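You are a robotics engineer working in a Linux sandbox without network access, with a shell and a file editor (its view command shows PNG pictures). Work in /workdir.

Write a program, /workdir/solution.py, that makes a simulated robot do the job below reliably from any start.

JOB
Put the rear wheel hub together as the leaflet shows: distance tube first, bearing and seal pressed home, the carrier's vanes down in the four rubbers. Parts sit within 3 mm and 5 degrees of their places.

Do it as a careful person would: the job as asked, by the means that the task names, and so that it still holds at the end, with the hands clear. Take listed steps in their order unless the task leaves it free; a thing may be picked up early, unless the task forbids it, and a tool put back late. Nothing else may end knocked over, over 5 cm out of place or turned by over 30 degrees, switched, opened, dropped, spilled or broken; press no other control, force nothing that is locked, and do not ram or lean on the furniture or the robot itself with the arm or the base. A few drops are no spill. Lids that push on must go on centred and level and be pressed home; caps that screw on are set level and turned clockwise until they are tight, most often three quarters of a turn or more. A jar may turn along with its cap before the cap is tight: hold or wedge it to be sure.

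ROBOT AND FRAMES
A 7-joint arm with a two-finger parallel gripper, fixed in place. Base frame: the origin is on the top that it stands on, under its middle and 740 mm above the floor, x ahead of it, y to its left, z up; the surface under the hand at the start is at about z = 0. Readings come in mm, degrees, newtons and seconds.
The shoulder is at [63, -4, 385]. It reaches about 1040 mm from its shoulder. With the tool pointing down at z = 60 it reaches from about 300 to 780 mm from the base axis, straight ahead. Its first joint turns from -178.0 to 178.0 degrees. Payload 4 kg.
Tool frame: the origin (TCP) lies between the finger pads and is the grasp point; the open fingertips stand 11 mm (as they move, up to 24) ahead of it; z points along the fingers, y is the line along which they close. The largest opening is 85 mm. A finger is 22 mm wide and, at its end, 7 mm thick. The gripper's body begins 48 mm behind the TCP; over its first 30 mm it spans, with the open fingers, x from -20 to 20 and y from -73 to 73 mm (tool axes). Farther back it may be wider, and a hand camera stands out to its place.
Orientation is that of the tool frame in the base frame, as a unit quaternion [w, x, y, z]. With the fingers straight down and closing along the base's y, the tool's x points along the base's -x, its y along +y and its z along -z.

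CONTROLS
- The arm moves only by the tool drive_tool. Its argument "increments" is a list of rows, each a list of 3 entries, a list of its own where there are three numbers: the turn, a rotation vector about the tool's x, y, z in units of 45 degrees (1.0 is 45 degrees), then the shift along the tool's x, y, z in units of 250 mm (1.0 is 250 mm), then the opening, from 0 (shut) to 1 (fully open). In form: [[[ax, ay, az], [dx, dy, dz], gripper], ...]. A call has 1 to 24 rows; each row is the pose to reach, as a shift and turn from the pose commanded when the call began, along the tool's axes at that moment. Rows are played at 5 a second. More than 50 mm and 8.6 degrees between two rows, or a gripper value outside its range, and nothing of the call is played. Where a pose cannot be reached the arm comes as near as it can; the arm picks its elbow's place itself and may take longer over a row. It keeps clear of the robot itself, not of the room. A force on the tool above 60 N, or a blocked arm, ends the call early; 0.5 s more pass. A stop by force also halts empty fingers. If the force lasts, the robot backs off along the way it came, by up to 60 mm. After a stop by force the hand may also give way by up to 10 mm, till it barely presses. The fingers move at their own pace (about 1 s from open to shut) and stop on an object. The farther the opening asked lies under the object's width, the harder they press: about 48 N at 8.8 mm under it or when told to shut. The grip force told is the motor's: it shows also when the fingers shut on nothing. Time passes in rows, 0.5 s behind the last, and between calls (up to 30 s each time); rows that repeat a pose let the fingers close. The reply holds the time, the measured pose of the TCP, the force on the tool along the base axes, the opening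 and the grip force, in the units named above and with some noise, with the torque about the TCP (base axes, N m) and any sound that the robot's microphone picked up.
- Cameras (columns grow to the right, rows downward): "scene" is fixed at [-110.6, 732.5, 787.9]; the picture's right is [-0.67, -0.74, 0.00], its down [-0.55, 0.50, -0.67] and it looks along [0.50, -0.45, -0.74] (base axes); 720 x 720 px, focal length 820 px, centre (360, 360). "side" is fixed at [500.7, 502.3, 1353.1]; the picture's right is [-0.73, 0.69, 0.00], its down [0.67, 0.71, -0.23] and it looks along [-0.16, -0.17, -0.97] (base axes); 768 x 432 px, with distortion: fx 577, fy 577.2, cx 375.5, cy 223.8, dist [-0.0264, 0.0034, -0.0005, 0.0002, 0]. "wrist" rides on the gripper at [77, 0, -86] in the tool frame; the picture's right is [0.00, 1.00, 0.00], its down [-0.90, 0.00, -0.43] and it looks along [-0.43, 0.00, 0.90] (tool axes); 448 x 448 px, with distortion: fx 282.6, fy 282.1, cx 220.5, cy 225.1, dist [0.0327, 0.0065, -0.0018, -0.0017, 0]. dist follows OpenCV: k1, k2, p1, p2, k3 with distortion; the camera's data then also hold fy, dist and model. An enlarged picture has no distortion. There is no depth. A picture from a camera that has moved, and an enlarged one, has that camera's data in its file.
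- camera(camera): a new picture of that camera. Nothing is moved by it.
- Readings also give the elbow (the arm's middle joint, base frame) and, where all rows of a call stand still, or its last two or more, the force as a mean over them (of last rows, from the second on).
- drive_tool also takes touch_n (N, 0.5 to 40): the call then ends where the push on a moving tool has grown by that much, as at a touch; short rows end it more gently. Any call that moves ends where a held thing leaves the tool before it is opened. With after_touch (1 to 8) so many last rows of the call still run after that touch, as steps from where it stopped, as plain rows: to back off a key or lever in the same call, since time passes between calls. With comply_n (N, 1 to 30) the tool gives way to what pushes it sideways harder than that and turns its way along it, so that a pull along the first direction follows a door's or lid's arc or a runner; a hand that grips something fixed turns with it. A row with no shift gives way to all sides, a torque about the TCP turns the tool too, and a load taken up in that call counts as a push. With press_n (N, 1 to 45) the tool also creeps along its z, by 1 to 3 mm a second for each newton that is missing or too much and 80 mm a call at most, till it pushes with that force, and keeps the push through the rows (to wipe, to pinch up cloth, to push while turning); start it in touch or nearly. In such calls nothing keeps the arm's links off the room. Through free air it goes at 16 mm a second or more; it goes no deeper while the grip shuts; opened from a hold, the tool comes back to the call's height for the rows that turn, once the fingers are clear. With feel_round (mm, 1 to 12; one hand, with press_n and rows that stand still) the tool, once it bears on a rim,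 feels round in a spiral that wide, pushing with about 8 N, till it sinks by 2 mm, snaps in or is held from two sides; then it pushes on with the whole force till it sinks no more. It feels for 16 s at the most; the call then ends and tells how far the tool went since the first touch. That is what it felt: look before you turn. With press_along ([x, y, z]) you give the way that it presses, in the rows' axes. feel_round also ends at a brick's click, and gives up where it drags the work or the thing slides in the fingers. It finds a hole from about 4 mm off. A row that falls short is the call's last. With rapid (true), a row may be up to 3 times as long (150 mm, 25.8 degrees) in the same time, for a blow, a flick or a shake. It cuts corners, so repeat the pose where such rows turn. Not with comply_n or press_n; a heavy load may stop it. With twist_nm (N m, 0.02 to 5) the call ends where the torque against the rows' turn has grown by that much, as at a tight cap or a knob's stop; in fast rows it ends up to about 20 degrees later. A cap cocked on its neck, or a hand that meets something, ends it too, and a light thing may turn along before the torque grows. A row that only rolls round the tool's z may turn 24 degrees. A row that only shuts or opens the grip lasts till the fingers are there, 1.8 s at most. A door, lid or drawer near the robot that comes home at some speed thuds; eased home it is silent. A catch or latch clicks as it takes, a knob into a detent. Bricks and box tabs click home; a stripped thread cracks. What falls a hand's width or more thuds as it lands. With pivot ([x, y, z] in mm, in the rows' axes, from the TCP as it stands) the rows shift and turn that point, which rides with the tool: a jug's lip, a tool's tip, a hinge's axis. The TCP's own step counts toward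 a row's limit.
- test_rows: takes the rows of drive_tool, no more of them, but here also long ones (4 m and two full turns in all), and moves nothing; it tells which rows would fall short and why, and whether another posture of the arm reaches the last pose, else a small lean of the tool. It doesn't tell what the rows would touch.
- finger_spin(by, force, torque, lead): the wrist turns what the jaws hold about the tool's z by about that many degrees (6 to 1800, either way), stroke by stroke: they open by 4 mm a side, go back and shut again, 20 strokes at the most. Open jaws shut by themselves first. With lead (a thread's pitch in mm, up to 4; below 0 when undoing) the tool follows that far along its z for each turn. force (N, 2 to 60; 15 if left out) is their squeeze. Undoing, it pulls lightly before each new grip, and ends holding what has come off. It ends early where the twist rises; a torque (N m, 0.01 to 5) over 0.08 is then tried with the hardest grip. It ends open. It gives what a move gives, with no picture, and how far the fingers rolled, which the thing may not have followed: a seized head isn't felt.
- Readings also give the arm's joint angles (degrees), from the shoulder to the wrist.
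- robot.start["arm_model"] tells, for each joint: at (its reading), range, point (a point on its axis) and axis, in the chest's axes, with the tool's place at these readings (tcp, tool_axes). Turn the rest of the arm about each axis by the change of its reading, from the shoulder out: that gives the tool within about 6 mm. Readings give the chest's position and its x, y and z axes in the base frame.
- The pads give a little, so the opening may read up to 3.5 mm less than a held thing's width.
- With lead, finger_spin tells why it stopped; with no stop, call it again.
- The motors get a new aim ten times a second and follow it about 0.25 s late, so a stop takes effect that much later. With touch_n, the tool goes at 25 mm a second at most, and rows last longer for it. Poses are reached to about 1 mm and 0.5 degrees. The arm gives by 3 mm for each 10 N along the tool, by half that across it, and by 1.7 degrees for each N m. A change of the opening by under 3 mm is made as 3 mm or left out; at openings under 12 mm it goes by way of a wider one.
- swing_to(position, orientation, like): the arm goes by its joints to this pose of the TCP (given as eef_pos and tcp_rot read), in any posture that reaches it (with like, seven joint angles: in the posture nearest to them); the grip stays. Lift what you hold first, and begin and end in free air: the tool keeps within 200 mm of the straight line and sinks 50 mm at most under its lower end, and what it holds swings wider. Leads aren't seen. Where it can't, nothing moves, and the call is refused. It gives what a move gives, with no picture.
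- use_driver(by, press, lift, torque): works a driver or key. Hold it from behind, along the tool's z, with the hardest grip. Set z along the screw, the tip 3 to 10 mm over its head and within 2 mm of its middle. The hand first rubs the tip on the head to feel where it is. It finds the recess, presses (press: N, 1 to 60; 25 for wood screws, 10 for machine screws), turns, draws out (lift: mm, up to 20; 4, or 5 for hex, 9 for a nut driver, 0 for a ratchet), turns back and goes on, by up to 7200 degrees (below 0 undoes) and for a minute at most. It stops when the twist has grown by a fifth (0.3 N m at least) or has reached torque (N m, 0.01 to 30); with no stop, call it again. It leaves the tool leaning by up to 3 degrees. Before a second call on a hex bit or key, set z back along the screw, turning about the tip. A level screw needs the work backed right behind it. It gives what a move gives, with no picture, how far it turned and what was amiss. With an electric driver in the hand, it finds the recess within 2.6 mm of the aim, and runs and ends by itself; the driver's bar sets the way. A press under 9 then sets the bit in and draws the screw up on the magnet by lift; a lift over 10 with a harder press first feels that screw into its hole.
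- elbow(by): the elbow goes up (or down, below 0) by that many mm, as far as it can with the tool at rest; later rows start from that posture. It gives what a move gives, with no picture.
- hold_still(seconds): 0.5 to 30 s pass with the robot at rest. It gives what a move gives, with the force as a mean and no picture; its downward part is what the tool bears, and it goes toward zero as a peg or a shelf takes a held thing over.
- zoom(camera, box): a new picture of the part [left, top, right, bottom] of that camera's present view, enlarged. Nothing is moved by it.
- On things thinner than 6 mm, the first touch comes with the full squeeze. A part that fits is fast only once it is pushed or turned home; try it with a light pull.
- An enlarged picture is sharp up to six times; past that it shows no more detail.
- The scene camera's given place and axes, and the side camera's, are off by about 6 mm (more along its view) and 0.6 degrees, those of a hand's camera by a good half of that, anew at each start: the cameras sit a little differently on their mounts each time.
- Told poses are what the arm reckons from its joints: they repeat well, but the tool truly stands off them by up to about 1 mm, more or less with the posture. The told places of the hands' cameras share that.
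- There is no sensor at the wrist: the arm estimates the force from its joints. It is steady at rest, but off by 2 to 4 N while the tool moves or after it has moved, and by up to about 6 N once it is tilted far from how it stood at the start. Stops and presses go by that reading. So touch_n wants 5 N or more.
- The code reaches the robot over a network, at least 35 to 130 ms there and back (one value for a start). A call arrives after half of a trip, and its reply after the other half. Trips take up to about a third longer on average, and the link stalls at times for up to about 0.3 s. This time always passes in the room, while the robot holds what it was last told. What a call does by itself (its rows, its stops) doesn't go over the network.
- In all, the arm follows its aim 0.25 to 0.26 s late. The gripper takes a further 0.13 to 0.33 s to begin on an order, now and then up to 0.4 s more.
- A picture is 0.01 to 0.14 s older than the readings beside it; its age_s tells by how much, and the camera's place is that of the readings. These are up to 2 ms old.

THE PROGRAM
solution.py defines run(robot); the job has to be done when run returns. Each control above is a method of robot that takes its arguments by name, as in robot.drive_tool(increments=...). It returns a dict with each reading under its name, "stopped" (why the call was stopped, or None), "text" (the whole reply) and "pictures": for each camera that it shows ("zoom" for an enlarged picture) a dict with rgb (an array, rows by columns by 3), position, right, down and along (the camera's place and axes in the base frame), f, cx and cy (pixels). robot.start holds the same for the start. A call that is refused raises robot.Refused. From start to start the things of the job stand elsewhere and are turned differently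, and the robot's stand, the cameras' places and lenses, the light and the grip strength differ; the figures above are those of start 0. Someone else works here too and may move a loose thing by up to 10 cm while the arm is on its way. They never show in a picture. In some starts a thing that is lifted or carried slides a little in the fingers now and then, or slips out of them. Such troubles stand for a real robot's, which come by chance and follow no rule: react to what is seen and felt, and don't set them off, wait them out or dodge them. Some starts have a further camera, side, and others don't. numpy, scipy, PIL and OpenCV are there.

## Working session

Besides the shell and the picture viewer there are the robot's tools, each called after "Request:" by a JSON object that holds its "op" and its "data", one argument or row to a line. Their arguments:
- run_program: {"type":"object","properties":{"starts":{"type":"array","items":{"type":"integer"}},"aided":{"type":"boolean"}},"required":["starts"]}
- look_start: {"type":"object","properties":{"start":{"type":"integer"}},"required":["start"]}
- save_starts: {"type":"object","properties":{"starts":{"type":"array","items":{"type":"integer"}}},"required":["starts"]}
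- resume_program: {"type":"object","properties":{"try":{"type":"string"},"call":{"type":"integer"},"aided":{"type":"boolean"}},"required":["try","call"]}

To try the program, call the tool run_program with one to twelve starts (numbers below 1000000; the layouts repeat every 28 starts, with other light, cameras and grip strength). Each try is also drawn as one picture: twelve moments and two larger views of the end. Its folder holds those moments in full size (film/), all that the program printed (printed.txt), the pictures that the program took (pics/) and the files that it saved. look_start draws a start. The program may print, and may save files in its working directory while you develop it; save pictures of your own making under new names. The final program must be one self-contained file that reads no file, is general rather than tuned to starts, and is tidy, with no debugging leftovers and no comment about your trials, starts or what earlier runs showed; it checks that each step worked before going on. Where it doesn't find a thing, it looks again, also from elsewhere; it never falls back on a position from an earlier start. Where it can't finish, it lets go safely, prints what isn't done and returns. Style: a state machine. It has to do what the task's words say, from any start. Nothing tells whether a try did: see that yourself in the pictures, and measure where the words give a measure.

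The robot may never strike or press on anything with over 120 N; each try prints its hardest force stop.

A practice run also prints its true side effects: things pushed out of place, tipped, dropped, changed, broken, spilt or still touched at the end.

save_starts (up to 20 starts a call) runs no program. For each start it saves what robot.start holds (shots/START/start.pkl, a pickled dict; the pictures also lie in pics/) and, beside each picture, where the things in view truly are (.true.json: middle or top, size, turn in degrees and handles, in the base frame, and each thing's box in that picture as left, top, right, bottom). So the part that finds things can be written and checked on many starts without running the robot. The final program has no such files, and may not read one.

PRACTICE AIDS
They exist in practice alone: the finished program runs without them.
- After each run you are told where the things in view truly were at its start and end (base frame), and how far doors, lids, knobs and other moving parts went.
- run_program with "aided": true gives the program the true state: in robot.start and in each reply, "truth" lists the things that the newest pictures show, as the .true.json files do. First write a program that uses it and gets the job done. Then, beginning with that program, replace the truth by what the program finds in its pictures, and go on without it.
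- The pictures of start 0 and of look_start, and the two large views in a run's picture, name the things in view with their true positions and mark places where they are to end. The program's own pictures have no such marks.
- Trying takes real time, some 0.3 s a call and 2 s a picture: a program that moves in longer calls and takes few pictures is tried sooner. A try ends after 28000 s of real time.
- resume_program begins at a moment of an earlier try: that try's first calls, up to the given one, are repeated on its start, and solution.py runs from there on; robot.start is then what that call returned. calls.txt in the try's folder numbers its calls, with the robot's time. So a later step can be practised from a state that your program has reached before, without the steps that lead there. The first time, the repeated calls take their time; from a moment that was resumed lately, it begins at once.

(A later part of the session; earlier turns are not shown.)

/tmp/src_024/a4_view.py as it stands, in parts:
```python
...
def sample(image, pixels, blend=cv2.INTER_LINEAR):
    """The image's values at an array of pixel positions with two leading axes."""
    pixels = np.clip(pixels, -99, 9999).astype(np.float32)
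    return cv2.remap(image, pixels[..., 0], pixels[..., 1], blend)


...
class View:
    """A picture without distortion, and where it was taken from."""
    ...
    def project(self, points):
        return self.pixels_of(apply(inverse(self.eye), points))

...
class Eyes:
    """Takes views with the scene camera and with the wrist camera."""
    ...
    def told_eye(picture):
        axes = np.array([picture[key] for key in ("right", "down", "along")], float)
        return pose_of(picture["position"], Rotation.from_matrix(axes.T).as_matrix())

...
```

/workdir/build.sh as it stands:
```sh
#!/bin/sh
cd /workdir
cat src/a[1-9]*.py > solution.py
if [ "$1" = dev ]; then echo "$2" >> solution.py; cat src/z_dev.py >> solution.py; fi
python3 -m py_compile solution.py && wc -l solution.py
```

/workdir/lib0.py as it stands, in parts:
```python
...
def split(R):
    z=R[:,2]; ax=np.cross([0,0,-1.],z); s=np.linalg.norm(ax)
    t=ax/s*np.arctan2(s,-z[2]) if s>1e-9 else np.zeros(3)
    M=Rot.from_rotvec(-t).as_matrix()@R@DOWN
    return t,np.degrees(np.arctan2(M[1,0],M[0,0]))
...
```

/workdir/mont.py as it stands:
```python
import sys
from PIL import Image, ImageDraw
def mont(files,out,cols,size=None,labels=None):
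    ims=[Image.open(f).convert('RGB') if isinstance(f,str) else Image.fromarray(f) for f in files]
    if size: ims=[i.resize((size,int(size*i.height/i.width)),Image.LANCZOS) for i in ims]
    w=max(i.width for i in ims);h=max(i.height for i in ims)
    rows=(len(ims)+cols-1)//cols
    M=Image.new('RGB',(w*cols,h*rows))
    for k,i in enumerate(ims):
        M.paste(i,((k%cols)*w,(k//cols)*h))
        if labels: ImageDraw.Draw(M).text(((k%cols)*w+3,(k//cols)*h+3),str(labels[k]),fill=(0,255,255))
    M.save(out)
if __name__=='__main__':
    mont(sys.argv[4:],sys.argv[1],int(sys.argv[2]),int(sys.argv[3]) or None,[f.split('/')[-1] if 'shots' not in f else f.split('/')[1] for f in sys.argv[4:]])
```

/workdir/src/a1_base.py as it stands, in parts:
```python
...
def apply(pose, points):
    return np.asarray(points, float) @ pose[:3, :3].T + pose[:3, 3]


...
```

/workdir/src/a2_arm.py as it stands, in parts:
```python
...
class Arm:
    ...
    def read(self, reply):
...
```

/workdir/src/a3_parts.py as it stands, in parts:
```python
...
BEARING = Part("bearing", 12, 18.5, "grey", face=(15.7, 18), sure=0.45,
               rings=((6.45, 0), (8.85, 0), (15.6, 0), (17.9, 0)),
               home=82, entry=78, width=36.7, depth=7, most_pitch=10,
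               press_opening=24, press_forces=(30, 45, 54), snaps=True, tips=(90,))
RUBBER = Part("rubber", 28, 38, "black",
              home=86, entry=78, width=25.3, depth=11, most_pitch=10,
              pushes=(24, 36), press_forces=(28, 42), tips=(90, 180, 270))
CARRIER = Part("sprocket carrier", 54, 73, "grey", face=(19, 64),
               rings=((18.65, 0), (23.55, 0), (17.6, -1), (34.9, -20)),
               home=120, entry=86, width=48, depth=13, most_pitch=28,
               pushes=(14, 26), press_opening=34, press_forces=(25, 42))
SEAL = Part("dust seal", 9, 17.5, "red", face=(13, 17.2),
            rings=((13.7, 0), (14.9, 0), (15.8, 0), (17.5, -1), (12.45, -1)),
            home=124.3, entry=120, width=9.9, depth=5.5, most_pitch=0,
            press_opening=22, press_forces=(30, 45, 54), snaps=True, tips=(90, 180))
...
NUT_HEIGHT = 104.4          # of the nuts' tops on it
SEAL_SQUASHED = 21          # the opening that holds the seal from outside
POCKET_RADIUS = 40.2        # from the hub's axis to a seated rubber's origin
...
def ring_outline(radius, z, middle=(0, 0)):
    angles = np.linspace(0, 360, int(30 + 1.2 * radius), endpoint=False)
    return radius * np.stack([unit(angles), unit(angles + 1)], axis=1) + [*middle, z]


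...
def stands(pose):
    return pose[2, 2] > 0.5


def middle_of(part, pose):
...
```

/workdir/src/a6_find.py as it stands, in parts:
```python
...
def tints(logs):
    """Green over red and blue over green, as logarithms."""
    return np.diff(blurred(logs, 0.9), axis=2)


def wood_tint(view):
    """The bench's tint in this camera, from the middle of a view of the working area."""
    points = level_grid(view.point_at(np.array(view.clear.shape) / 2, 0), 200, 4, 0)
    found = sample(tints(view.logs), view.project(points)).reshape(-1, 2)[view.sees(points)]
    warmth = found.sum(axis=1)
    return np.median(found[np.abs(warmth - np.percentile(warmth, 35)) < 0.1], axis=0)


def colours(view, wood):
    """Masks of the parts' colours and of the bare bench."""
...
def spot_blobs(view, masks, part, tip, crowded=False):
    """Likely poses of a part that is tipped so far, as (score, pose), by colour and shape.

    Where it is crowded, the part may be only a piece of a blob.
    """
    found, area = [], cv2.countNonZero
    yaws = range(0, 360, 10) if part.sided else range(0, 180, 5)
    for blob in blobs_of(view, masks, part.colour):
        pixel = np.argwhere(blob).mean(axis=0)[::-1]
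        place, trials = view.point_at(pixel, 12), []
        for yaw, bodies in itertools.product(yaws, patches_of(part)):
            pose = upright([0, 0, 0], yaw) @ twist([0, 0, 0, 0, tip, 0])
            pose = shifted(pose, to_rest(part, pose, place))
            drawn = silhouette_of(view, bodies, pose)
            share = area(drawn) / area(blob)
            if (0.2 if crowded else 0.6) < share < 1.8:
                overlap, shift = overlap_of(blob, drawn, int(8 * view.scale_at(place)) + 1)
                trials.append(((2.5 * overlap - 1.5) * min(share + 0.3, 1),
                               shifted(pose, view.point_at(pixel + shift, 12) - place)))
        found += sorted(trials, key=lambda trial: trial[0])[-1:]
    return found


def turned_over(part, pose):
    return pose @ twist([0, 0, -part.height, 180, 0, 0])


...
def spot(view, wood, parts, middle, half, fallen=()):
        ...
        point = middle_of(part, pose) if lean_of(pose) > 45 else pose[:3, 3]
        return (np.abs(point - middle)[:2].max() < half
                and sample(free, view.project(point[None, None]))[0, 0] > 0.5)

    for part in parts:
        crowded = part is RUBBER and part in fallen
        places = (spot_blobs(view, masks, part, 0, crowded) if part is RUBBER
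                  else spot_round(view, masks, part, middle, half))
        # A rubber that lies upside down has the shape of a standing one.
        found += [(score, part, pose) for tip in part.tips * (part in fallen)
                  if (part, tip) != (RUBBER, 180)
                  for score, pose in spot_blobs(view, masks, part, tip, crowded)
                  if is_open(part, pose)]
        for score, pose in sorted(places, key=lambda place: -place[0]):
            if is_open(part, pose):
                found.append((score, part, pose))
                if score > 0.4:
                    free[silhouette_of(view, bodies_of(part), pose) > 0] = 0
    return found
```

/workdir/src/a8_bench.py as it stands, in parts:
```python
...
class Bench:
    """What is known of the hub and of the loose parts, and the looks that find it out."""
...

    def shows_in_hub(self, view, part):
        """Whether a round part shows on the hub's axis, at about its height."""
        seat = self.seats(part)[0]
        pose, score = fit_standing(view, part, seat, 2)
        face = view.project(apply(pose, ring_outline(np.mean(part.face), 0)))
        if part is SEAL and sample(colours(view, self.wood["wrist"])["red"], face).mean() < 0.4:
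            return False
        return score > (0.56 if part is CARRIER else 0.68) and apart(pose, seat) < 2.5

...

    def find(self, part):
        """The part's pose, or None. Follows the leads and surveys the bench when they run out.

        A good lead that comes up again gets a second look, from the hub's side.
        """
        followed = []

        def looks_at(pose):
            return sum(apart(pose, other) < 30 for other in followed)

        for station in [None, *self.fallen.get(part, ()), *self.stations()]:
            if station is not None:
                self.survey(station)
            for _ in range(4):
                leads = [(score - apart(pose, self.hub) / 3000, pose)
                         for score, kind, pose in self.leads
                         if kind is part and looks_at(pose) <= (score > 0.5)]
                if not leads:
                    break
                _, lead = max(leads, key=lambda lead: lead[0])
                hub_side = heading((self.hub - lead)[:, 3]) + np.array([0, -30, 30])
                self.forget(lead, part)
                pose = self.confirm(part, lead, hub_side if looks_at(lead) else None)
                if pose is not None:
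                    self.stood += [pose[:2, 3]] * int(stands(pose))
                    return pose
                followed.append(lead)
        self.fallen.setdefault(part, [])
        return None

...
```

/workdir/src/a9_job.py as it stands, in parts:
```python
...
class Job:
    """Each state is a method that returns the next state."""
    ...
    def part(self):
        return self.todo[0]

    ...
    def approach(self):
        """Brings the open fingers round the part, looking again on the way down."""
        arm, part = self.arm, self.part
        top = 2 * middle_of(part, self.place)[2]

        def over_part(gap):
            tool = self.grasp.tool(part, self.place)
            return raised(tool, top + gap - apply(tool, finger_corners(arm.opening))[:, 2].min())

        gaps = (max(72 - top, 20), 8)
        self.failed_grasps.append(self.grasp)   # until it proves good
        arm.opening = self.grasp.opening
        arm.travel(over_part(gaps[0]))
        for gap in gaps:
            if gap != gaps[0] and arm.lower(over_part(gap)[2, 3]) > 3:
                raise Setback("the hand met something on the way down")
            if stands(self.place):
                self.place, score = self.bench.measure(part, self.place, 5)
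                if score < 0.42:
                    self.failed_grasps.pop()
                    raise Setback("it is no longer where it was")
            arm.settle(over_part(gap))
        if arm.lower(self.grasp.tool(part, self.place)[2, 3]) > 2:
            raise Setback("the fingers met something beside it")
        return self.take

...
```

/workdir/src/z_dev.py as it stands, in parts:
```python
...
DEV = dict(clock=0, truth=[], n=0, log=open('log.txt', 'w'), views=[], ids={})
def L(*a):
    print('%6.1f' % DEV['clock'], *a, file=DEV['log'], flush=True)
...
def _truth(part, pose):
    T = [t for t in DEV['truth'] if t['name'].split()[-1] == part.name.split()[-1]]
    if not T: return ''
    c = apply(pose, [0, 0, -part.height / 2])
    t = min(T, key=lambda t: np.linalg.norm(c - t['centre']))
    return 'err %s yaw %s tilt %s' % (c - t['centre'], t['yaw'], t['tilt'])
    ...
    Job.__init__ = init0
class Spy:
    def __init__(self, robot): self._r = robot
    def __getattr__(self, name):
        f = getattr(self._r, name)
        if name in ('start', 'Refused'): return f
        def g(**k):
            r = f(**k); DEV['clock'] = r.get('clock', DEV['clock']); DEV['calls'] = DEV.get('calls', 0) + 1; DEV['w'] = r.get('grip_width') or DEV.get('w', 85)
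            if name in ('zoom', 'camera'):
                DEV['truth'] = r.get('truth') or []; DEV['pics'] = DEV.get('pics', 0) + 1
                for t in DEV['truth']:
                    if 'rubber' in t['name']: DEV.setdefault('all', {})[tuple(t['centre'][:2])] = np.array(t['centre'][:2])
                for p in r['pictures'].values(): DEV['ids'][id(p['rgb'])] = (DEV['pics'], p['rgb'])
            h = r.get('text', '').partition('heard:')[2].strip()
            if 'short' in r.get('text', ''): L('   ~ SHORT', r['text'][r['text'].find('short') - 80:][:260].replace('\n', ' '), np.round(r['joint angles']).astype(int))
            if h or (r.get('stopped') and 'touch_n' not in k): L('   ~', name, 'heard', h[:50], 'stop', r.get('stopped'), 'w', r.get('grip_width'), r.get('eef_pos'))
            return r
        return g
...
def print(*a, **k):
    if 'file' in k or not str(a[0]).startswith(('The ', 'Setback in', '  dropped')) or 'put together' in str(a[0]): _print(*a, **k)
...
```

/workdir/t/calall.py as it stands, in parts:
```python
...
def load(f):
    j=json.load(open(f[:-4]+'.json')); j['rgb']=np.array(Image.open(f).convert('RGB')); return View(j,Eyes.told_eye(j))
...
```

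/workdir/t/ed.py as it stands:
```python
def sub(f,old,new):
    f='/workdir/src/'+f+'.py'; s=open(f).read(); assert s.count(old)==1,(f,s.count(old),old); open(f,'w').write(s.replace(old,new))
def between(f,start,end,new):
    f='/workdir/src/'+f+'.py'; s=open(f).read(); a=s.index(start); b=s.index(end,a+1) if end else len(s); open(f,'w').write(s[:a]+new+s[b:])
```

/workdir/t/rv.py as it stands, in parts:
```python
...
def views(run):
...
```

```bash
cd /workdir && sed -n 283,316p runs/049_start196/log.txt | cut -c1-200; python3 mont.py /tmp/m.png 3 440 runs/049_start198/f024*.jpg runs/049_start198/f025*.jpg runs/049_start198/f030*.jpg; grep -h -B1 "no longer where" runs/04*/log.txt | grep fit_st | sed 's/.*fit_standing \([a-z ]*\).* s\([-0-9.]*\) .*/\1 \2/' | tr '\n' ';'
```

```text
 453.3    fit_standing rubber [621.2 365.   15.4] y-128.6 l90.0 moved [-0.2  0.   0. ] s0.94 err [ 0.9 -1.   0.4] yaw -129.0 tilt 90 f055
 453.3    fit_standing rubber [621.9 365.   15.4] y-128.8 l90.0 moved [0.5 0.1 0. ] s0.66 err [ 1.7 -1.   0.4] yaw -129.0 tilt 90 f056
 453.3    fit_standing rubber [629.5 375.4  28. ] y52.3 l0.0 moved [-0.2  0.1  0. ] s0.32 err [ 0.5 -1.6 -1. ] yaw -129.0 tilt 90 f057
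 456.9    travel [678.2 437.9 301.7] y51.5 l14.9 q [34 61  2 27 -7 78 19]
 456.9    fit_standing rubber [621.  365.1  15.4] y-128.6 l90.0 moved [-0.2  0.1  0. ] s0.93 err [ 0.7 -0.9  0.4] yaw -129.0 tilt 90 f058
 456.9    fit_standing rubber [621.3 365.6  15.4] y-128.6 l90.0 moved [-0.6  0.5  0. ] s0.66 err [ 1.  -0.5  0.4] yaw -129.0 tilt 90 f059
 456.9    fit_standing rubber [629.3 375.6  28. ] y51.3 l0.0 moved [-0.2  0.3  0. ] s0.42 err [ 0.3 -1.4 -1. ] yaw -129.0 tilt 90 f060
 456.9    bridge [-0.6 -0.8  0. ] [(899, 0.21), (1004, 0.62)]  tilt 90
 456.9 PLAN_GRASP rubber call 306
 460.0    travel [523.6 270.7 302.4] y30.6 l15.0 q [35 26  7 94 -5 45  5]
 462.2    travel [637.9 408.3 302. ] y35.3 l14.8 q [38 49  8 51 -7 65  4]
 462.2    grasp yaw 51 pitch -53 tipping 90 w 73 aside 0 direct 0 t0.0 gaps 99 99 solid 79
 462.2 PLAN_PARKING rubber call 310
 465.2    travel [398.9 257.9 302.7] y37.3 l15.1 q [ 42  13   6 115  -2  37   3]
 468.3    travel [255.3 251.4 302.9] y-25.9 l15.1 q [  76    9   11  120   17   52 -102]
 468.3    parking [474.1 129.9  14. ] up [0. 0. 1.] of 71 strain 0.0 t0.1 gaps 23 57 solid 86
 468.3 APPROACH rubber call 314
 478.9    travel [622.4 367.7  90.2] y51.2 l52.9 q [ 25  62   3 105  36 -43 -13]
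 483.1    settle res [-0.7 -0.2 -0.5] [ 0.2  0.1 -0.1]
 485.8    lower left -0.2 push 0.9 at [622.3 366.5  54. ] off [-0.1 -0.4] 
 489.0    settle res [ 0.2  0.3 -1. ] [ 0.2  0.1 -0.1]
 491.6    lower left -0.8 push 2.2 at [621.7 366.4  19.5] off [-0.7 -0.5] 
 491.6 TAKE rubber call 326
 493.9    grip (65.0,) w 71.2 f 25 
 495.4 CARRY rubber call 328
 498.1 PARK rubber call 329
 502.4    ~ drive_tool heard thud
stopped in row 5: the held thing left the too stop stopped in row 5: the held thing left the tool; the commanded pose is now the measured one w 64.4 [580.7, 298.1, 302.0]
 502.4 !! SETBACK it is not in the fingers
 502.4 RECOVER rubber call 331
 503.7    ~ drive_tool heard thud, thud, thud stop None w 64.4 [580.9, 298.2, 302.2]
 503.7    grip (65.0,) w 64.4 f 0 
 505.4    grip (70.4,) w 70.5 f 0 
 505.4 INSPECT_HUB rubber call 333
bearing  0.01;collar  0.01;bearing  0.00;bearing  0.00;rubber  0.04;rubber  0.07;rubber  0.08;rubber  0.10;bearing  0.00;rubber  0.09;rubber  0.01;bearing  0.38;bearing  0.38;bearing  0.39;bearing  0.39;bearing  0.41;bearing  0.39;bearing  0.31;bearing  0.39;rubber  0.01;rubber  0.11;
```

View /tmp/m.png

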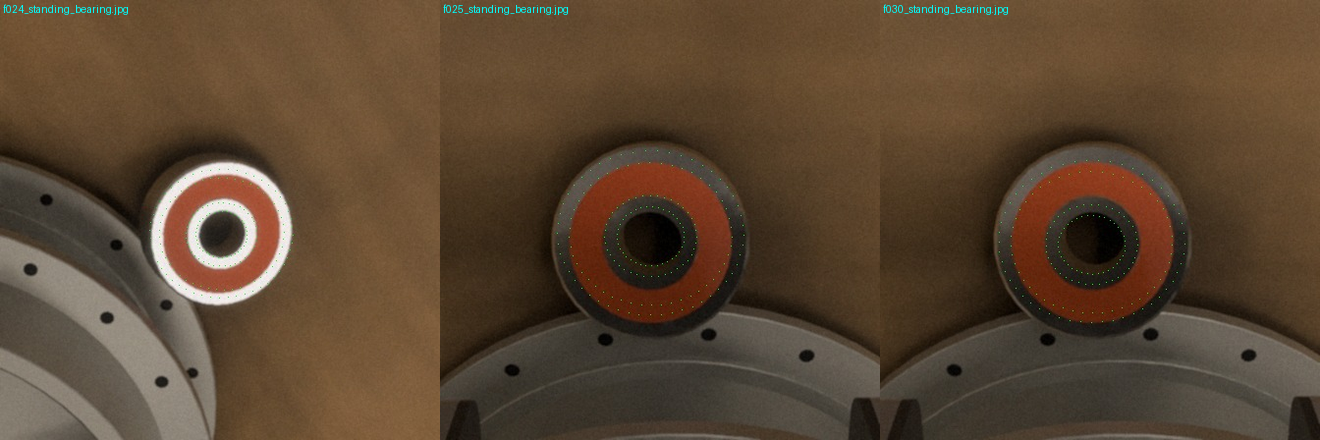

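```bash
cd /workdir && ls pics | head -30; ls start0/pics; ls runs | head -8; ls runs/001*/pics | head -30; cat start0/pics/000_scene.true.json 2>/dev/null | head -c 1500; grep -h "fit_standing bearing\|fit_held bearing" runs/04*/log.txt runs/03*/log.txt | sed 's/.* tilt \([0-9]*\).*/\1/' | sort -n | uniq -c | head -20
```

```text
000_scene.json
000_scene.png
000_side.json
000_side.png
000_wrist.json
000_wrist.png
002_start0
003_start0
004_start0
005_start0
006_start8
007_start11
007_start2
007_start5
    552 0
      2 1
      1 55
      3 90
     24 159ls: cannot access 'runs/001*/pics': No such file or directory
```

```bash
cd /workdir && ls runs/002_start0/pics runs/003_start0/pics | head -80 | tr '\n' ' '; ls runs/002_start0 runs/003_start0; sed -n 1,60p e1.py
```

```text
runs/002_start0/pics: 000_scene.json 000_scene.png 000_side.json 000_side.png 000_wrist.json 000_wrist.png 001_zoom.json 001_zoom.png 002_zoom.json 002_zoom.png 003_zoom.json 003_zoom.png 004_zoom.json 004_zoom.png 005_zoom.json 005_zoom.png 006_zoom.json 006_zoom.png 007_zoom.json 007_zoom.png 008_zoom.json 008_zoom.png 009_zoom.json 009_zoom.png 010_zoom.json 010_zoom.png 011_zoom.json 011_zoom.png 012_zoom.json 012_zoom.png 013_zoom.json 013_zoom.png 014_zoom.json 014_zoom.png 016_zoom.json 016_zoom.png 017_zoom.json 017_zoom.png  runs/003_start0/pics: 000_scene.json 000_scene.png 000_side.json 000_side.png 000_wrist.json 000_wrist.png runs/002_start0:
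calls.txt
film
film.png
pics
printed.txt
solution.py
z1.png
z2.png
z3.png
z4.png
z5.png
z6.png
z7.png
z8.png
z9.png
z_all.png
zcar.png
zcollar.png
zhub.png
zrub.png
zseal.png
ztube.png

runs/003_start0:
calls.txt
film
film.png
pics
printed.txt
solution.py
def run(robot):
    a=Arm(robot)
    def lookat(P,yaw,dist,pitch):
        R=down(yaw,pitch)
        cam=np.array(P)-dist*(R@np.array([-.4305,0,.9026]))
        return cam-R@np.array([77,0,-86.]),R
    a.go([424,353,170])
    a.zoomat('hand0','scene',a.pos+[0,0,110],330)
    print(a.last['text'],a.last.keys())
    a.go(a.p,down(-42)); a.show()
    a.zoomat('hand1','scene',a.pos+[0,0,110],330)
    a.go(a.p,down(48)); a.show()
    a.zoomat('hand2','scene',a.pos+[0,0,110],330)
    a.go(a.p,down(48),g=0,hold=6); a.show()
    a.zoomat('hand3','scene',a.pos+[0,0,50],160)
    a.pic('wshut'); print(a.last['text'],a.last.keys())
    a.go(a.p,down(-42)); a.show()
    a.zoomat('hand4','scene',a.pos+[0,0,50],160)
    a.go(a.p,down(-42),g=85,hold=6); a.show()
    a.zoomat('hand5','scene',a.pos+[0,0,50],160)
    H=[299,231,70]
    for k,(yaw,pitch) in enumerate([(38,0),(38,25),(128,0),(218,0)]):
        a.go(*lookat(H,yaw,190,pitch)); a.show()
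        a.pic(f'hubw{k}'); a.zoomat(f'hub{k}','wrist',H,170); a.zoomat(f'hubc{k}','wrist',H,70)
    a.go(a.p+[0,0,40])
    H=[367,379,14]
    for k,(yaw,pitch) in enumerate([(165,25),(165,0),(75,0),(-15,0)]):
        a.go(*lookat(H,yaw,190,pitch)); a.show()
        a.zoomat(f'rub{k}','wrist',H,100)
    a.go(a.p+[0,0,80])
    H=[112,306,40]
    for k,(yaw,pitch) in enumerate([(160,0),(160,25),(200,-20)]):
        a.go(*lookat(H,yaw,200,pitch)); a.show()
        a.zoomat(f'car{k}','wrist',H,170); a.zoomat(f'carc{k}','wrist',H,70)
```

View /workdir/runs/002_start0/z_all.png

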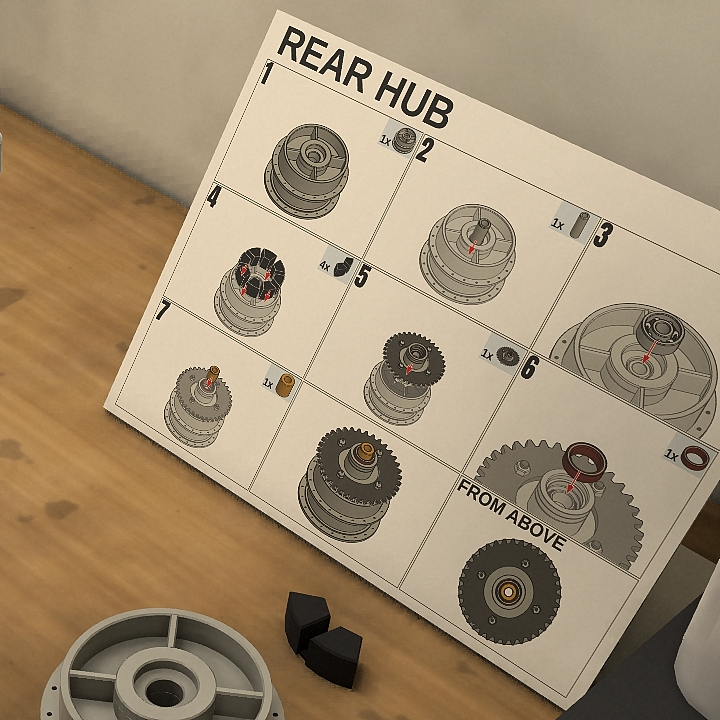

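```bash
cd /workdir && cat t/slips.py | head -30; cat t/rv.py | head -30; grep -h -B1 "no longer where" runs/0[23]*/log.txt | grep fit_st | sed 's/.*fit_standing \([a-z ]*\).* s\([-0-9.]*\) .*/\1 \2/' | sort -k2 | tr '\n' ';'
```

```text
import glob,re,sys
for f in sorted(sum([glob.glob('/workdir/runs/%s*/log.txt'%a) for a in sys.argv[1:]],[])):
    L=open(f).read().split('\n')
    for i,l in enumerate(L):
        if 'not in the fingers' in l:
            part=[x for x in L[:i] if re.match(r' *[\d.]+ TAKE',x)][-1]
            st=[x for x in L[:i] if re.match(r' *[\d.]+ [A-Z]{4}',x)][-1]
            g=[x for x in L[:i] if ' grip (' in x][-1]
            at=[x for x in L[max(0,i-3):i+4] if re.search(r'w [\d.]+ \[',x)]
            name=part.split()[2:-2]
            nxt=[re.sub(r' +',' ',x) for x in L[i:] if re.search(r'(fit_standing|blob) '+' '.join(name),x) and 'tilt' in x and abs(float(re.search(r'err \[ *(-?[\d.]+)',x).group(1)))<6][:1]
            print(f.split('/')[-2],l.split()[0],' '.join(name),st.split()[1],'t+%.1f'%(float(l.split()[0])-float(part.split()[0])),re.search(r'f \d+',g).group(0),at and re.search(r'\[.*\]',at[0][at[0].rfind('w '):]).group(0),'->',nxt and (re.search(r'\[.*?\]',nxt[0]).group(0),re.search(r'tilt \d+',nxt[0]).group(0)))
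import sys,glob,pickle,time,os; sys.path.insert(0,'/workdir')
exec(compile(''.join(open(f).read() for f in sorted(glob.glob('/workdir/src/a[1-9]*.py'))),'src','exec'))
from mont import mont
from PIL import Image
np.set_printoptions(suppress=True,linewidth=200,precision=2)
PARTS={p.name.split()[-1]:p for p in (HUB,TUBE,BEARING,RUBBER,CARRIER,SEAL,COLLAR)}
def P(p): return '%s y%.1f l%.1f' % (p[:3, 3], heading(p[:, 0]), lean_of(p))
def views(run):
    d=glob.glob('/workdir/runs/'+run+'*')[0]; D=pickle.load(open(d+'/views.pkl','rb')); pics=sorted(glob.glob(d+'/pics/*zoom*.png'),key=lambda f:int(os.path.basename(f).split('_')[0])); out={}
    for e in D:
        rgb=e['rgb'] if 'rgb' in e else np.array(Image.open(pics[e['pic']-3]).convert('RGB'))
        v=View(dict(rgb=rgb,f=e['f'],cx=e['c'][0]+.5,cy=e['c'][1]+.5),e['eye'],e['tool']); v.e=e
        if v.tool is not None:
            for box in finger_boxes(e['w'] or 25.3): v.hide(apply(v.tool,box_corners(*box)))
        out[e['n']]=v
    return out
def draw(v,o,pose,im=None,col=(0,255,0),k=1):
    if im is None: im=cv2.resize((255*(v.rgb/255)**.6).astype(np.uint8),None,fx=k,fy=k,interpolation=cv2.INTER_CUBIC)
    for u in np.int32(np.round((v.project(apply(pose,o[:,0]))+.5)*k-.5)):
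        if 0<=u[0]<im.shape[1] and 0<=u[1]<im.shape[0]: im[u[1],u[0]]=col
    return im
bearing  0.00;collar  0.00;collar  0.00;rubber  0.00;bearing  0.01;bearing  0.01;rubber  0.01;bearing  0.02;rubber  0.03;rubber  0.04;rubber  0.05;rubber  0.06;rubber  0.07;
```

```bash
cd /workdir && python3 t/slips.py 04 2>&1 | sed 's/_start/_/; s/  */ /g' | cut -c1-140; cat > t/face.py <<'EOF'
exec(open('/workdir/t/rv.py').read())
R=[]
for d in sorted(glob.glob('/workdir/runs/04[1-9]_*/views.pkl')):
    run=d.split('/')[-2]
    D=[e for e in pickle.load(open(d,'rb'))]
    pics=sorted(glob.glob(os.path.dirname(d)+'/pics/*zoom*.png'),key=lambda f:int(os.path.basename(f).split('_')[0]))
    if not pics: continue
    def mk(e):
        rgb=np.array(Image.open(pics[e['pic']-3]).convert('RGB'))
        return View(dict(rgb=rgb,f=e['f'],cx=e['c'][0]+.5,cy=e['c'][1]+.5),e['eye'],e['tool'])
    try: wood=wood_tint(View(dict(rgb=np.array(Image.open(pics[1]).convert('RGB')),**{k:v for k,v in __import__('json').load(open(pics[1][:-4]+'.json')).items() if k in ('f','cx','cy')}),Eyes.told_eye(__import__('json').load(open(pics[1][:-4]+'.json')))))
    except Exception as ex: print(run,ex); continue
    for e in D:
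        if e['tag']=='standing_bearing' and e['pose'][2,3]<20 and e['tool'][2,3]>250 and e['pic']-3<len(pics):
            T=[t for t in e['truth'] if 'bearing' in t['name'] and np.linalg.norm(t['centre'][:2]-e['pose'][:2,3])<5]
            if not T: continue
            v=mk(e); pts=np.concatenate([ring_outline(r,0) for r in (11,13.5)])
            px=v.project(apply(e['pose'],pts))
            t=sample(tints(v.logs)-wood,px).reshape(-1,2); g=t[:,0]
            R.append((T[0]['tilt'],round(float(sample(colours(v,wood)['red'],px).mean()),2),np.round(np.percentile(g,[10,50,90]),2),run,e['n']))
for r in sorted([r for r in R if r[0]>90],key=lambda r:r[1])[:5]: print(r)
U=sorted([r for r in R if r[0]<10],key=lambda r:-r[1]); print(len(U))
for r in U[:8]: print(r)
EOF
python3 t/face.py
```

```text
041_140 555.2 dust seal TAKE_OFF_HUB t+15.9 f 3 [] -> ('[297.8 228.4 124.3]', 'tilt 22')
041_140 580.4 dust seal TAKE_OFF_HUB t+15.7 f 3 [] -> ('[297.8 228.4 124.3]', 'tilt 22')
041_142 715.3 dust seal TAKE_OFF_HUB t+12.6 f 5 [] -> []
041_142 734.7 dust seal TAKE_OFF_HUB t+12.0 f 43 [398.7, 174.1, 138.0] -> []
041_142 755.8 dust seal TAKE_OFF_HUB t+12.9 f 42 [] -> []
041_142 775.8 dust seal TAKE_OFF_HUB t+12.0 f 42 [397.9, 168.2, 145.2] -> []
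041_142 795.6 dust seal TAKE_OFF_HUB t+12.0 f 43 [397.6, 173.3, 140.8] -> []
041_142 813.7 dust seal TAKE_OFF_HUB t+11.7 f 42 [] -> []
041_142 834.0 dust seal TAKE_OFF_HUB t+13.5 f 4 [] -> []
041_144 673.7 dust seal TAKE_OFF_HUB t+19.4 f 46 [] -> ('[ 580.2 -378.6 4.5]', 'tilt 180')
041_144 816.0 dust seal TAKE_OFF_HUB t+18.2 f 45 [] -> ('[ 580.2 -378.6 4.5]', 'tilt 180')
041_144 838.5 dust seal TAKE_OFF_HUB t+14.2 f 2 [] -> ('[ 580.2 -378.6 4.5]', 'tilt 180')
041_144 864.9 dust seal TAKE_OFF_HUB t+18.2 f 46 [] -> ('[ 580.2 -378.6 4.5]', 'tilt 180')
041_144 888.7 dust seal TAKE_OFF_HUB t+15.6 f 3 [] -> ('[ 580.2 -378.6 4.5]', 'tilt 180')
041_144 915.1 dust seal TAKE_OFF_HUB t+18.2 f 46 [] -> ('[ 580.2 -378.6 4.5]', 'tilt 180')
041_152 408.0 sprocket carrier TAKE t+3.6 f 44 [198.4, 697.4, 73.0] -> ('[198.4 697.6 54. ]', 'tilt 0')
041_152 698.5 dust seal PARK t+6.7 f 4 [191.3, 622.3, 285.0] -> []
042_146 65.9 distance tube TAKE t+3.2 f 48 [642.8, 165.9, 84.5] -> ('[642.9 166.8 55. ]', 'tilt 0')
042_146 320.2 rubber CARRY t+5.3 f 28 [310.7, 47.9, 144.4] -> ('[468.3 -36.7 28. ]', 'tilt 0')
042_146 355.4 rubber CARRY t+4.8 f 48 [469.3, -36.8, 161.7] -> ('[ 343.7 -122.8 28. ]', 'tilt 0')
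042_146 1097.1 collar CARRY t+4.8 f 48 [627.7, 219.5, 165.1] -> ('[602. 211.8 12.4]', 'tilt 90')
042_150 128.8 bearing CARRY t+4.7 f 38 [670.3, -354.4, 125.2] -> ('[ 672.4 -354.7 12. ]', 'tilt 0')
043_169 485.6 sprocket carrier CARRY t+7.1 f 41 [784.1, -186.6, 185.7] -> ('[ 784.8 -192.8 54. ]', 'tilt 0')
043_169 518.5 sprocket carrier CARRY t+5.9 f 40 [780.7, -192.5, 193.5] -> ('[ 799.8 -199.3 54. ]', 'tilt 0')
043_171 250.2 rubber ALIGN t+7.2 f 48 [380.9, 168.3, 204.6] -> ('[645.1 155. 28. ]', 'tilt 0')
043_171 750.8 collar ALIGN t+7.1 f 48 [137.9, 291.1, 205.0] -> ('[ 59.9 321.3 12.4]', 'tilt 90')
043_171 820.9 collar PARK t+7.1 f 48 [223.6, 278.9, 205.2] -> ('[100.4 354.8 12.4]', 'tilt 90')
043_176 122.1 bearing CARRY t+4.9 f 43 [608.6, 55.6, 170.5] -> ('[609.5 63.3 12. ]', 'tilt 0')
043_176 466.3 rubber ALIGN t+8.8 f 43 [498.1, 143.7, 203.7] -> ('[237.3 94.1 15.4]', 'tilt 90')
043_177 342.5 rubber CARRY t+5.5 f 40 [263.3, -284.7, 205.5] -> ('[ 467.7 -134.6 28. ]', 'tilt 0')
043_177 946.6 collar CARRY t+4.9 f 41 [165.9, -231.7, 169.4] -> ('[ 131.6 -304.5 25. ]', 'tilt 180')
043_179 68.1 distance tube CARRY t+5.1 f 49 [726.0, 233.8, 185.4] -> ('[766.3 232. 10. ]', 'tilt 90')
043_179 183.1 distance tube PARK t+6.6 f 49 [415.7, -93.4, 204.9] -> ('[420.7 181.6 69.5]', 'tilt 90')
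043_179 584.1 rubber PARK t+7.1 f 49 [357.4, -5.0, 206.2] -> ('[241.9 140. 28. ]', 'tilt 180')
043_179 1034.4 collar CARRY t+4.7 f 49 [559.5, -47.7, 151.4] -> []
047_42 334.1 rubber CARRY t+4.1 f 36 [539.4, 21.8, 110.7] -> ('[ 699.6 -161.8 28. ]', 'tilt 0')
047_44 351.5 rubber CARRY t+4.4 f 45 [285.4, -220.5, 138.2] -> ('[ 370.8 -115.3 28. ]', 'tilt 0')
047_50 207.6 rubber PARK t+6.8 f 46 [393.1, 40.6, 205.2] -> ('[227.4 -1.1 28. ]', 'tilt 0')
048_42 453.3 sprocket carrier CARRY t+4.9 f 36 [224.3, -174.4, 196.0] -> ('[ 221.2 -181.3 54. ]', 'tilt 0')
048_42 599.1 dust seal CARRY t+5.0 f 36 [452.3, 21.4, 185.9] -> ('[453.3 1.4 4.5]', 'tilt 180')
048_42 663.5 dust seal PARK t+14.7 f 5 [656.0, -67.8, 300.0] -> ('[654.8 -85.3 4.5]', 'tilt 0')
048_50 71.6 distance tube TAKE t+3.1 f 46 [394.4, -105.4, 85.0] -> ('[ 395.8 -105.2 55. ]', 'tilt 0')
048_76 438.5 rubber CARRY t+4.1 f 42 [532.0, 25.1, 110.0] -> ('[534.7 31.7 28. ]', 'tilt 0')
048_76 490.2 rubber ALIGN t+7.2 f 42 [507.4, 119.0, 204.9] -> ('[518.5 80.8 28. ]', 'tilt 0')
048_77 500.3 sprocket carrier CARRY t+4.8 f 36 [615.2, -181.1, 139.2] -> ('[ 614.8 -203.3 54. ]', 'tilt 0')
049_196 357.4 rubber ALIGN t+7.8 f 43 [423.1, 308.8, 206.9] -> ('[367.6 377.9 28. ]', 'tilt 0')
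049_196 502.4 rubber PARK t+10.8 f 25 [580.7, 298.1, 302.0] -> []
049_198 141.2 bearing ALIGN t+7.3 f 36 [503.8, 137.1, 205.8] -> ('[507.9 104.4 12. ]', 'tilt 159')
049_199 524.4 dust seal PARK t+10.4 f 5 [460.8, 378.2, 93.5] -> ('[441.2 346.8 4.5]', 'tilt 180')
049_81 449.1 rubber ALIGN t+7.7 f 43 [337.4, -344.0, 206.1] -> ('[ 531.4 -289.9 28. ]', 'tilt 0')
049_81 589.0 sprocket carrier CARRY t+5.3 f 42 [758.8, -211.8, 193.7] -> ('[ 797.1 -218.3 54. ]', 'tilt 0')
049_81 781.2 collar CARRY t+5.5 f 43 [510.4, -129.3, 207.6] -> ('[ 520.2 -134.1 25. ]', 'tilt 0')
049_82 131.5 bearing CARRY t+5.7 f 47 [390.8, 365.4, 205.7] -> ('[387.8 366.7 12. ]', 'tilt 0')
(159, 1.0, array([-0.4 , -0.38, -0.34]), '049_start198', 24)
(159, 1.0, array([-0.4 , -0.38, -0.33]), '049_start198', 29)
(159, 1.0, array([-0.4 , -0.37, -0.33]), '049_start198', 34)
(159, 1.0, array([-0.4 , -0.38, -0.34]), '049_start198', 39)
(159, 1.0, array([-0.4 , -0.38, -0.33]), '049_start198', 44)
77
(0, 0.27, array([-0.51,  0.11,  0.19]), '043_start174', 21)
(0, 0.27, array([-0.42,  0.16,  0.25]), '043_start177', 24)
(0, 0.27, array([-0.41,  0.08,  0.2 ]), '047_start42', 16)
(0, 0.26, array([-0.42,  0.07,  0.21]), '048_start70', 16)
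(0, 0.26, array([-0.43,  0.1 ,  0.21]), '048_start76', 17)
(0, 0.25, array([-0.39,  0.13,  0.2 ]), '043_start172', 25)
(0, 0.25, array([-0.48,  0.08,  0.21]), '047_start42', 17)
(0, 0.25, array([-0.48,  0.06,  0.19]), '047_start47', 17)
```

```bash
cd /workdir && cat > /tmp/e.py <<'EOF'
exec(open('/workdir/t/ed.py').read())
sub('a3_parts', '''press_opening=24, press_forces=(30, 45, 54), snaps=True, tips=(90,))''', '''press_opening=24, press_forces=(30, 45, 54), snaps=True, tips=(90, 180))''')
sub('a3_parts', '''SEAL_SQUASHED = 21 ''', '''SHIELD_RADIUS = 12.2        # the middle of the red shield on the bearing's back
SEAL_SQUASHED = 21 ''')
sub('a6_find', '''range(0, 360, 10) if part.sided else''', '''range(0, 360, 10) if part is RUBBER else''')
sub('a6_find', '''        # A rubber that lies upside down has the shape of a standing one.
        found += [(score, part, pose) for tip in part.tips * (part in fallen)
                  if (part, tip) != (RUBBER, 180)
''', '''        # Upside down, a rubber or the bearing has the outline of a standing one.
        found += [(score, part, pose) for tip in part.tips * (part in fallen)
                  if tip != 180 or part is SEAL
''')
sub('a8_bench', '''        face = view.project(apply(pose, ring_outline(np.mean(part.face), 0)))
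        if part is SEAL and sample(colours(view, self.wood["wrist"])["red"], face).mean() < 0.4:
''', '''        if part is SEAL and self.redness(view, pose, np.mean(part.face)) < 0.4:
''')
sub('a8_bench', '''    def shows_in_hub(self, view, part):
''', '''    def redness(self, view, pose, radius):
        """The share of a ring on a part's top that looks red."""
        ring = view.project(apply(pose, ring_outline(radius, 0)))
        return sample(colours(view, self.wood["wrist"])["red"], ring).mean()

    def shows_in_hub(self, view, part):
''')
sub('a8_bench', '''                    return pose
                followed.append(lead)
''', '''                    return turned_over(part, pose) if self.shows_back(part, pose) else pose
                followed.append(lead)
''')
sub('a8_bench', '''    def find(self, part):
''', '''    def shows_back(self, part, pose):
        """Whether it is the bearing, with its shield up instead of its balls."""
        return (part is BEARING and stands(pose)
                and self.redness(self.views[0], pose, SHIELD_RADIUS) > 0.65)

    def find(self, part):
''')
sub('a9_job', '''                if score < 0.42:
''', '''                if score < 0.25:
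''')
sub('z_dev', '''class Spy:''', '''_sb = Bench.shows_back
try: FLIP
except NameError: FLIP = 0
def shows_back(self, part, pose):
    r = _sb(self, part, pose)
    if part is BEARING and stands(pose):
        L('   redness %.2f' % self.redness(self.views[0], pose, SHIELD_RADIUS), _truth(part, pose))
        if r: DEV['flipped'] = True
        if FLIP and not DEV.get('flipped'): return True
    return r
Bench.shows_back = shows_back
if FLIP:
    _init1, _to = Job.__init__, Job.tick_off
    def init1(self, robot):
        _init1(self, robot); self.todo = [BEARING, CARRIER]; self.bench.fallen[BEARING] = []
    def tick_off(self):
        _to(self); return self.withdraw
    Job.__init__, Job.tick_off = init1, tick_off
class Spy:''')
EOF
python3 /tmp/e.py && ./build.sh dev "FLIP=1" && awk 'length>100{print FILENAME": "FNR}' src/a*.py
```

```text
2090 solution.py
```

Request:
{"op": "run_program", "data": {
  "starts": [0,1,2,3,4,6],
  "aided": true
}}

```text
start 0: the program ran to its end; ended at 702 s after 459 calls; force stops 0; side effects: none; picture: runs/050_start0/film.png
truly, at the start (base frame, mm): rear wheel hub middle [299.0, 231.0, 39.0], turned -96.0 degrees; long distance tube middle [144.0, 176.0, 28.0], turned 48.0 degrees; sprocket carrier middle [112.0, 306.0, 27.0], turned 6.0 degrees; gold axle collar middle [577.0, 142.0, 13.0], turned -50.0 degrees; black damper rubber middle [367.0, 379.0, 14.0], turned -15.0 degrees; black damper rubber middle [294.0, 82.0, 14.0], turned 77.0 degrees; black damper rubber middle [492.0, 261.0, 14.0], turned -90.0 degrees; black damper rubber middle [549.0, 347.0, 14.0], turned 28.0 degrees; wheel bearing middle [432.0, 354.0, 6.0], turned 5.0 degrees; brown dust seal middle [259.0, 386.0,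 5.0], turned -133.0 degrees
truly, at the end (base frame, mm): rear wheel hub middle [299.0, 231.0, 39.0], turned -96.0 degrees; long distance tube middle [144.0, 176.0, 28.0], turned 48.0 degrees; sprocket carrier middle [112.0, 306.0, 27.0], turned 6.0 degrees; gold axle collar middle [577.0, 142.0, 13.0], turned -50.0 degrees; black damper rubber middle [367.0, 379.0, 14.0], turned -15.0 degrees; black damper rubber middle [294.0, 82.0, 14.0], turned 77.0 degrees; black damper rubber middle [492.0, 261.0, 14.0], turned -90.0 degrees; black damper rubber middle [549.0, 347.0, 14.0], turned 28.0 degrees; wheel bearing middle [599.0, 204.0, 6.0], turned -2.0 degrees; brown dust seal middle [259.0, 386.0, 5.0], turned -133.0 degrees; white guide shoe middle [830.0, 246.0, 9.0], turned -90.0 degrees; white guide shoe middle [880.0, 246.0, 9.0], turned -90.0 degrees; black flange nut middle [840.0, 155.0, 7.0], turned -180.0 degrees; white guide shoe middle [930.0, 246.0, 9.0], turned -90.0 degrees; pulley sleeve middle [1000.0, 255.0, 21.0], turned -180.0 degrees; ramp plate middle [960.0, 140.0, 8.0], turned -180.0 degrees
Not done: bearing, sprocket carrier.
clock 702 calls 459 pics 269 real 874

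start 1: the program ran to its end; ended at 358 s after 217 calls; force stops 0; side effects: none; picture: runs/050_start1/film.png
truly, at the start (base frame, mm): rear wheel hub middle [422.0, -293.0, 39.0], turned -27.0 degrees; long distance tube middle [435.0, -433.0, 28.0], turned 104.0 degrees; sprocket carrier middle [785.0, -185.0, 27.0], turned -19.0 degrees; gold axle collar middle [608.0, -374.0, 13.0], turned -145.0 degrees; black damper rubber middle [410.0, -149.0, 14.0], turned 108.0 degrees; black damper rubber middle [134.0, -192.0, 14.0], turned -30.0 degrees; black damper rubber middle [254.0, -200.0, 14.0], turned -63.0 degrees; black damper rubber middle [209.0, -322.0, 14.0], turned 136.0 degrees; wheel bearing middle [572.0, -243.0, 6.0], turned 91.0 degrees; brown dust seal middle [705.0, -329.0, 5.0], turned -29.0 degrees
truly, at the end (base frame, mm): rear wheel hub middle [422.0, -293.0, 39.0], turned -27.0 degrees; long distance tube middle [435.0, -433.0, 28.0], turned 104.0 degrees; sprocket carrier middle [785.0, -185.0, 27.0], turned -19.0 degrees; gold axle collar middle [608.0, -374.0, 13.0], turned -145.0 degrees; black damper rubber middle [410.0, -149.0, 14.0], turned 108.0 degrees; black damper rubber middle [134.0, -192.0, 14.0], turned -30.0 degrees; black damper rubber middle [254.0, -200.0, 14.0], turned -63.0 degrees; black damper rubber middle [209.0, -322.0, 14.0], turned 136.0 degrees; wheel bearing middle [422.0, -293.0, 76.0], turned 27.0 degrees; brown dust seal middle [705.0, -329.0, 5.0], turned -29.0 degrees; leaflet middle [407.0, 54.0, 133.0], turned 1.0 degrees
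Not done: sprocket carrier.
clock 358 calls 217 pics 56 real 327

start 2: the program ran to its end; ended at 417 s after 261 calls; force stops 0; side effects: none; picture: runs/050_start2/film.png
truly, at the start (base frame, mm): rear wheel hub middle [443.0, 166.0, 39.0], turned 165.0 degrees; long distance tube middle [728.0, 206.0, 28.0], turned 126.0 degrees; sprocket carrier middle [627.0, 332.0, 27.0], turned -170.0 degrees; gold axle collar middle [529.0, -44.0, 13.0], turned 54.0 degrees; black damper rubber middle [383.0, -52.0, 14.0], turned -2.0 degrees; black damper rubber middle [296.0, -172.0, 14.0], turned -144.0 degrees; black damper rubber middle [467.0, -86.0, 14.0], turned -42.0 degrees; black damper rubber middle [291.0, 61.0, 14.0], turned 135.0 degrees; wheel bearing middle [618.0, 84.0, 6.0], turned 108.0 degrees; brown dust seal middle [802.0, 257.0, 5.0], turned 47.0 degrees; leaflet middle [242.0, 348.0, 133.0], turned 53.0 degrees
truly, at the end (base frame, mm): rear wheel hub middle [532.0, 179.0, 39.0], turned 165.0 degrees; long distance tube middle [728.0, 206.0, 28.0], turned 126.0 degrees; sprocket carrier middle [627.0, 332.0, 27.0], turned -170.0 degrees; gold axle collar middle [529.0, -44.0, 13.0], turned 54.0 degrees; black damper rubber middle [383.0, -52.0, 14.0], turned -2.0 degrees; black damper rubber middle [296.0, -172.0, 14.0], turned -144.0 degrees; black damper rubber middle [467.0, -86.0, 14.0], turned -42.0 degrees; black damper rubber middle [291.0, 61.0, 14.0], turned 135.0 degrees; wheel bearing middle [532.0, 179.0, 76.0], turned -124.0 degrees; brown dust seal middle [802.0, 257.0, 5.0], turned 47.0 degrees; leaflet middle [242.0, 348.0, 133.0], turned 53.0 degrees
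Not done: sprocket carrier.
clock 417 calls 261 pics 69 real 386

start 3: the program ran to its end; ended at 576 s after 448 calls; force stops 0; side effects: none; picture: runs/050_start3/film.png
truly, at the start (base frame, mm): rear wheel hub middle [482.0, 200.0, 39.0], turned -172.0 degrees; long distance tube middle [335.0, 317.0, 28.0], turned 41.0 degrees; sprocket carrier middle [191.0, 208.0, 27.0], turned -9.0 degrees; gold axle collar middle [45.0, 328.0, 13.0], turned 167.0 degrees; black damper rubber middle [645.0, 155.0, 14.0], turned 104.0 degrees; black damper rubber middle [394.0, 370.0, 14.0], turned 162.0 degrees; black damper rubber middle [335.0, 172.0, 14.0], turned 24.0 degrees; black damper rubber middle [484.0, 376.0, 14.0], turned 16.0 degrees; wheel bearing middle [298.0, 395.0, 6.0], turned -95.0 degrees; brown dust seal middle [44.0, 239.0, 5.0], turned -171.0 degrees
truly, at the end (base frame, mm): rear wheel hub middle [482.0, 200.0, 39.0], turned -172.0 degrees; long distance tube middle [335.0, 317.0, 28.0], turned 41.0 degrees; sprocket carrier middle [191.0, 208.0, 27.0], turned -9.0 degrees; gold axle collar middle [45.0, 328.0, 13.0], turned 167.0 degrees; black damper rubber middle [645.0, 155.0, 14.0], turned 104.0 degrees; black damper rubber middle [394.0, 370.0, 14.0], turned 162.0 degrees; black damper rubber middle [335.0, 172.0, 14.0], turned 24.0 degrees; black damper rubber middle [484.0, 376.0, 14.0], turned 16.0 degrees; wheel bearing middle [309.0, 400.0, 6.0], turned -63.0 degrees; brown dust seal middle [44.0, 239.0, 5.0], turned -171.0 degrees; white guide shoe middle [830.0, 246.0, 9.0], turned -90.0 degrees; black flange nut middle [840.0, 155.0, 7.0], turned 180.0 degrees; white guide shoe middle [880.0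, 246.0, 9.0], turned -90.0 degrees; white guide shoe middle [930.0, 246.0, 9.0], turned -90.0 degrees; ramp plate middle [960.0, 140.0, 8.0], turned 180.0 degrees; pulley sleeve middle [1000.0, 255.0, 21.0], turned 180.0 degrees
Not done: bearing, sprocket carrier.
clock 576 calls 448 pics 294 real 747

start 4: the program ran to its end; ended at 1307 s after 839 calls; force stops 0; side effects: hub ball on the floor; picture: runs/050_start4/film.png
truly, at the start (base frame, mm): rear wheel hub middle [426.0, -270.0, 39.0], turned -172.0 degrees; long distance tube middle [725.0, -388.0, 28.0], turned -180.0 degrees; sprocket carrier middle [665.0, -177.0, 27.0], turned -37.0 degrees; gold axle collar middle [80.0, -192.0, 13.0], turned -5.0 degrees; black damper rubber middle [252.0, -243.0, 14.0], turned -72.0 degrees; black damper rubber middle [369.0, -417.0, 14.0], turned -85.0 degrees; black damper rubber middle [100.0, -258.0, 14.0], turned 71.0 degrees; black damper rubber middle [347.0, -117.0, 14.0], turned 164.0 degrees; wheel bearing middle [508.0, -415.0, 6.0], turned 61.0 degrees; brown dust seal middle [575.0, -389.0, 5.0], turned -11.0 degrees
truly, at the end (base frame, mm): 
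Not done: bearing, sprocket carrier.
clock 1307 calls 839 pics 432 real 1407

start 6: the program ran to its end; ended at 484 s after 277 calls; force stops 0; side effects: none; picture: runs/050_start6/film.png
truly, at the start (base frame, mm): rear wheel hub middle [452.0, 167.0, 39.0], turned 35.0 degrees; long distance tube middle [643.0, 165.0, 28.0], turned -109.0 degrees; sprocket carrier middle [612.0, 392.0, 27.0], turned -42.0 degrees; gold axle collar middle [295.0, -172.0, 13.0], turned 97.0 degrees; black damper rubber middle [310.0, 48.0, 14.0], turned -157.0 degrees; black damper rubber middle [427.0, -104.0, 14.0], turned -172.0 degrees; black damper rubber middle [468.0, -38.0, 14.0], turned 43.0 degrees; black damper rubber middle [343.0, -124.0, 14.0], turned 43.0 degrees; wheel bearing middle [630.0, 236.0, 6.0], turned -16.0 degrees; brown dust seal middle [601.0, 128.0, 5.0], turned 135.0 degrees; leaflet middle [235.0, 303.0, 133.0], turned 57.0 degrees
truly, at the end (base frame, mm): rear wheel hub middle [452.0, 167.0, 39.0], turned 35.0 degrees; long distance tube middle [643.0, 165.0, 28.0], turned -108.0 degrees; sprocket carrier middle [612.0, 392.0, 27.0], turned -42.0 degrees; gold axle collar middle [295.0, -172.0, 13.0], turned 97.0 degrees; black damper rubber middle [310.0, 48.0, 14.0], turned -157.0 degrees; black damper rubber middle [427.0, -104.0, 14.0], turned -172.0 degrees; black damper rubber middle [468.0, -38.0, 14.0], turned 43.0 degrees; black damper rubber middle [343.0, -124.0, 14.0], turned 43.0 degrees; wheel bearing middle [625.0, 237.0, 6.0], turned -17.0 degrees; brown dust seal middle [601.0, 128.0, 5.0], turned 135.0 degrees; leaflet middle [235.0, 303.0, 133.0], turned 57.0 degrees
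Not done: bearing, sprocket carrier.
clock 484 calls 277 pics 62 real 464
```

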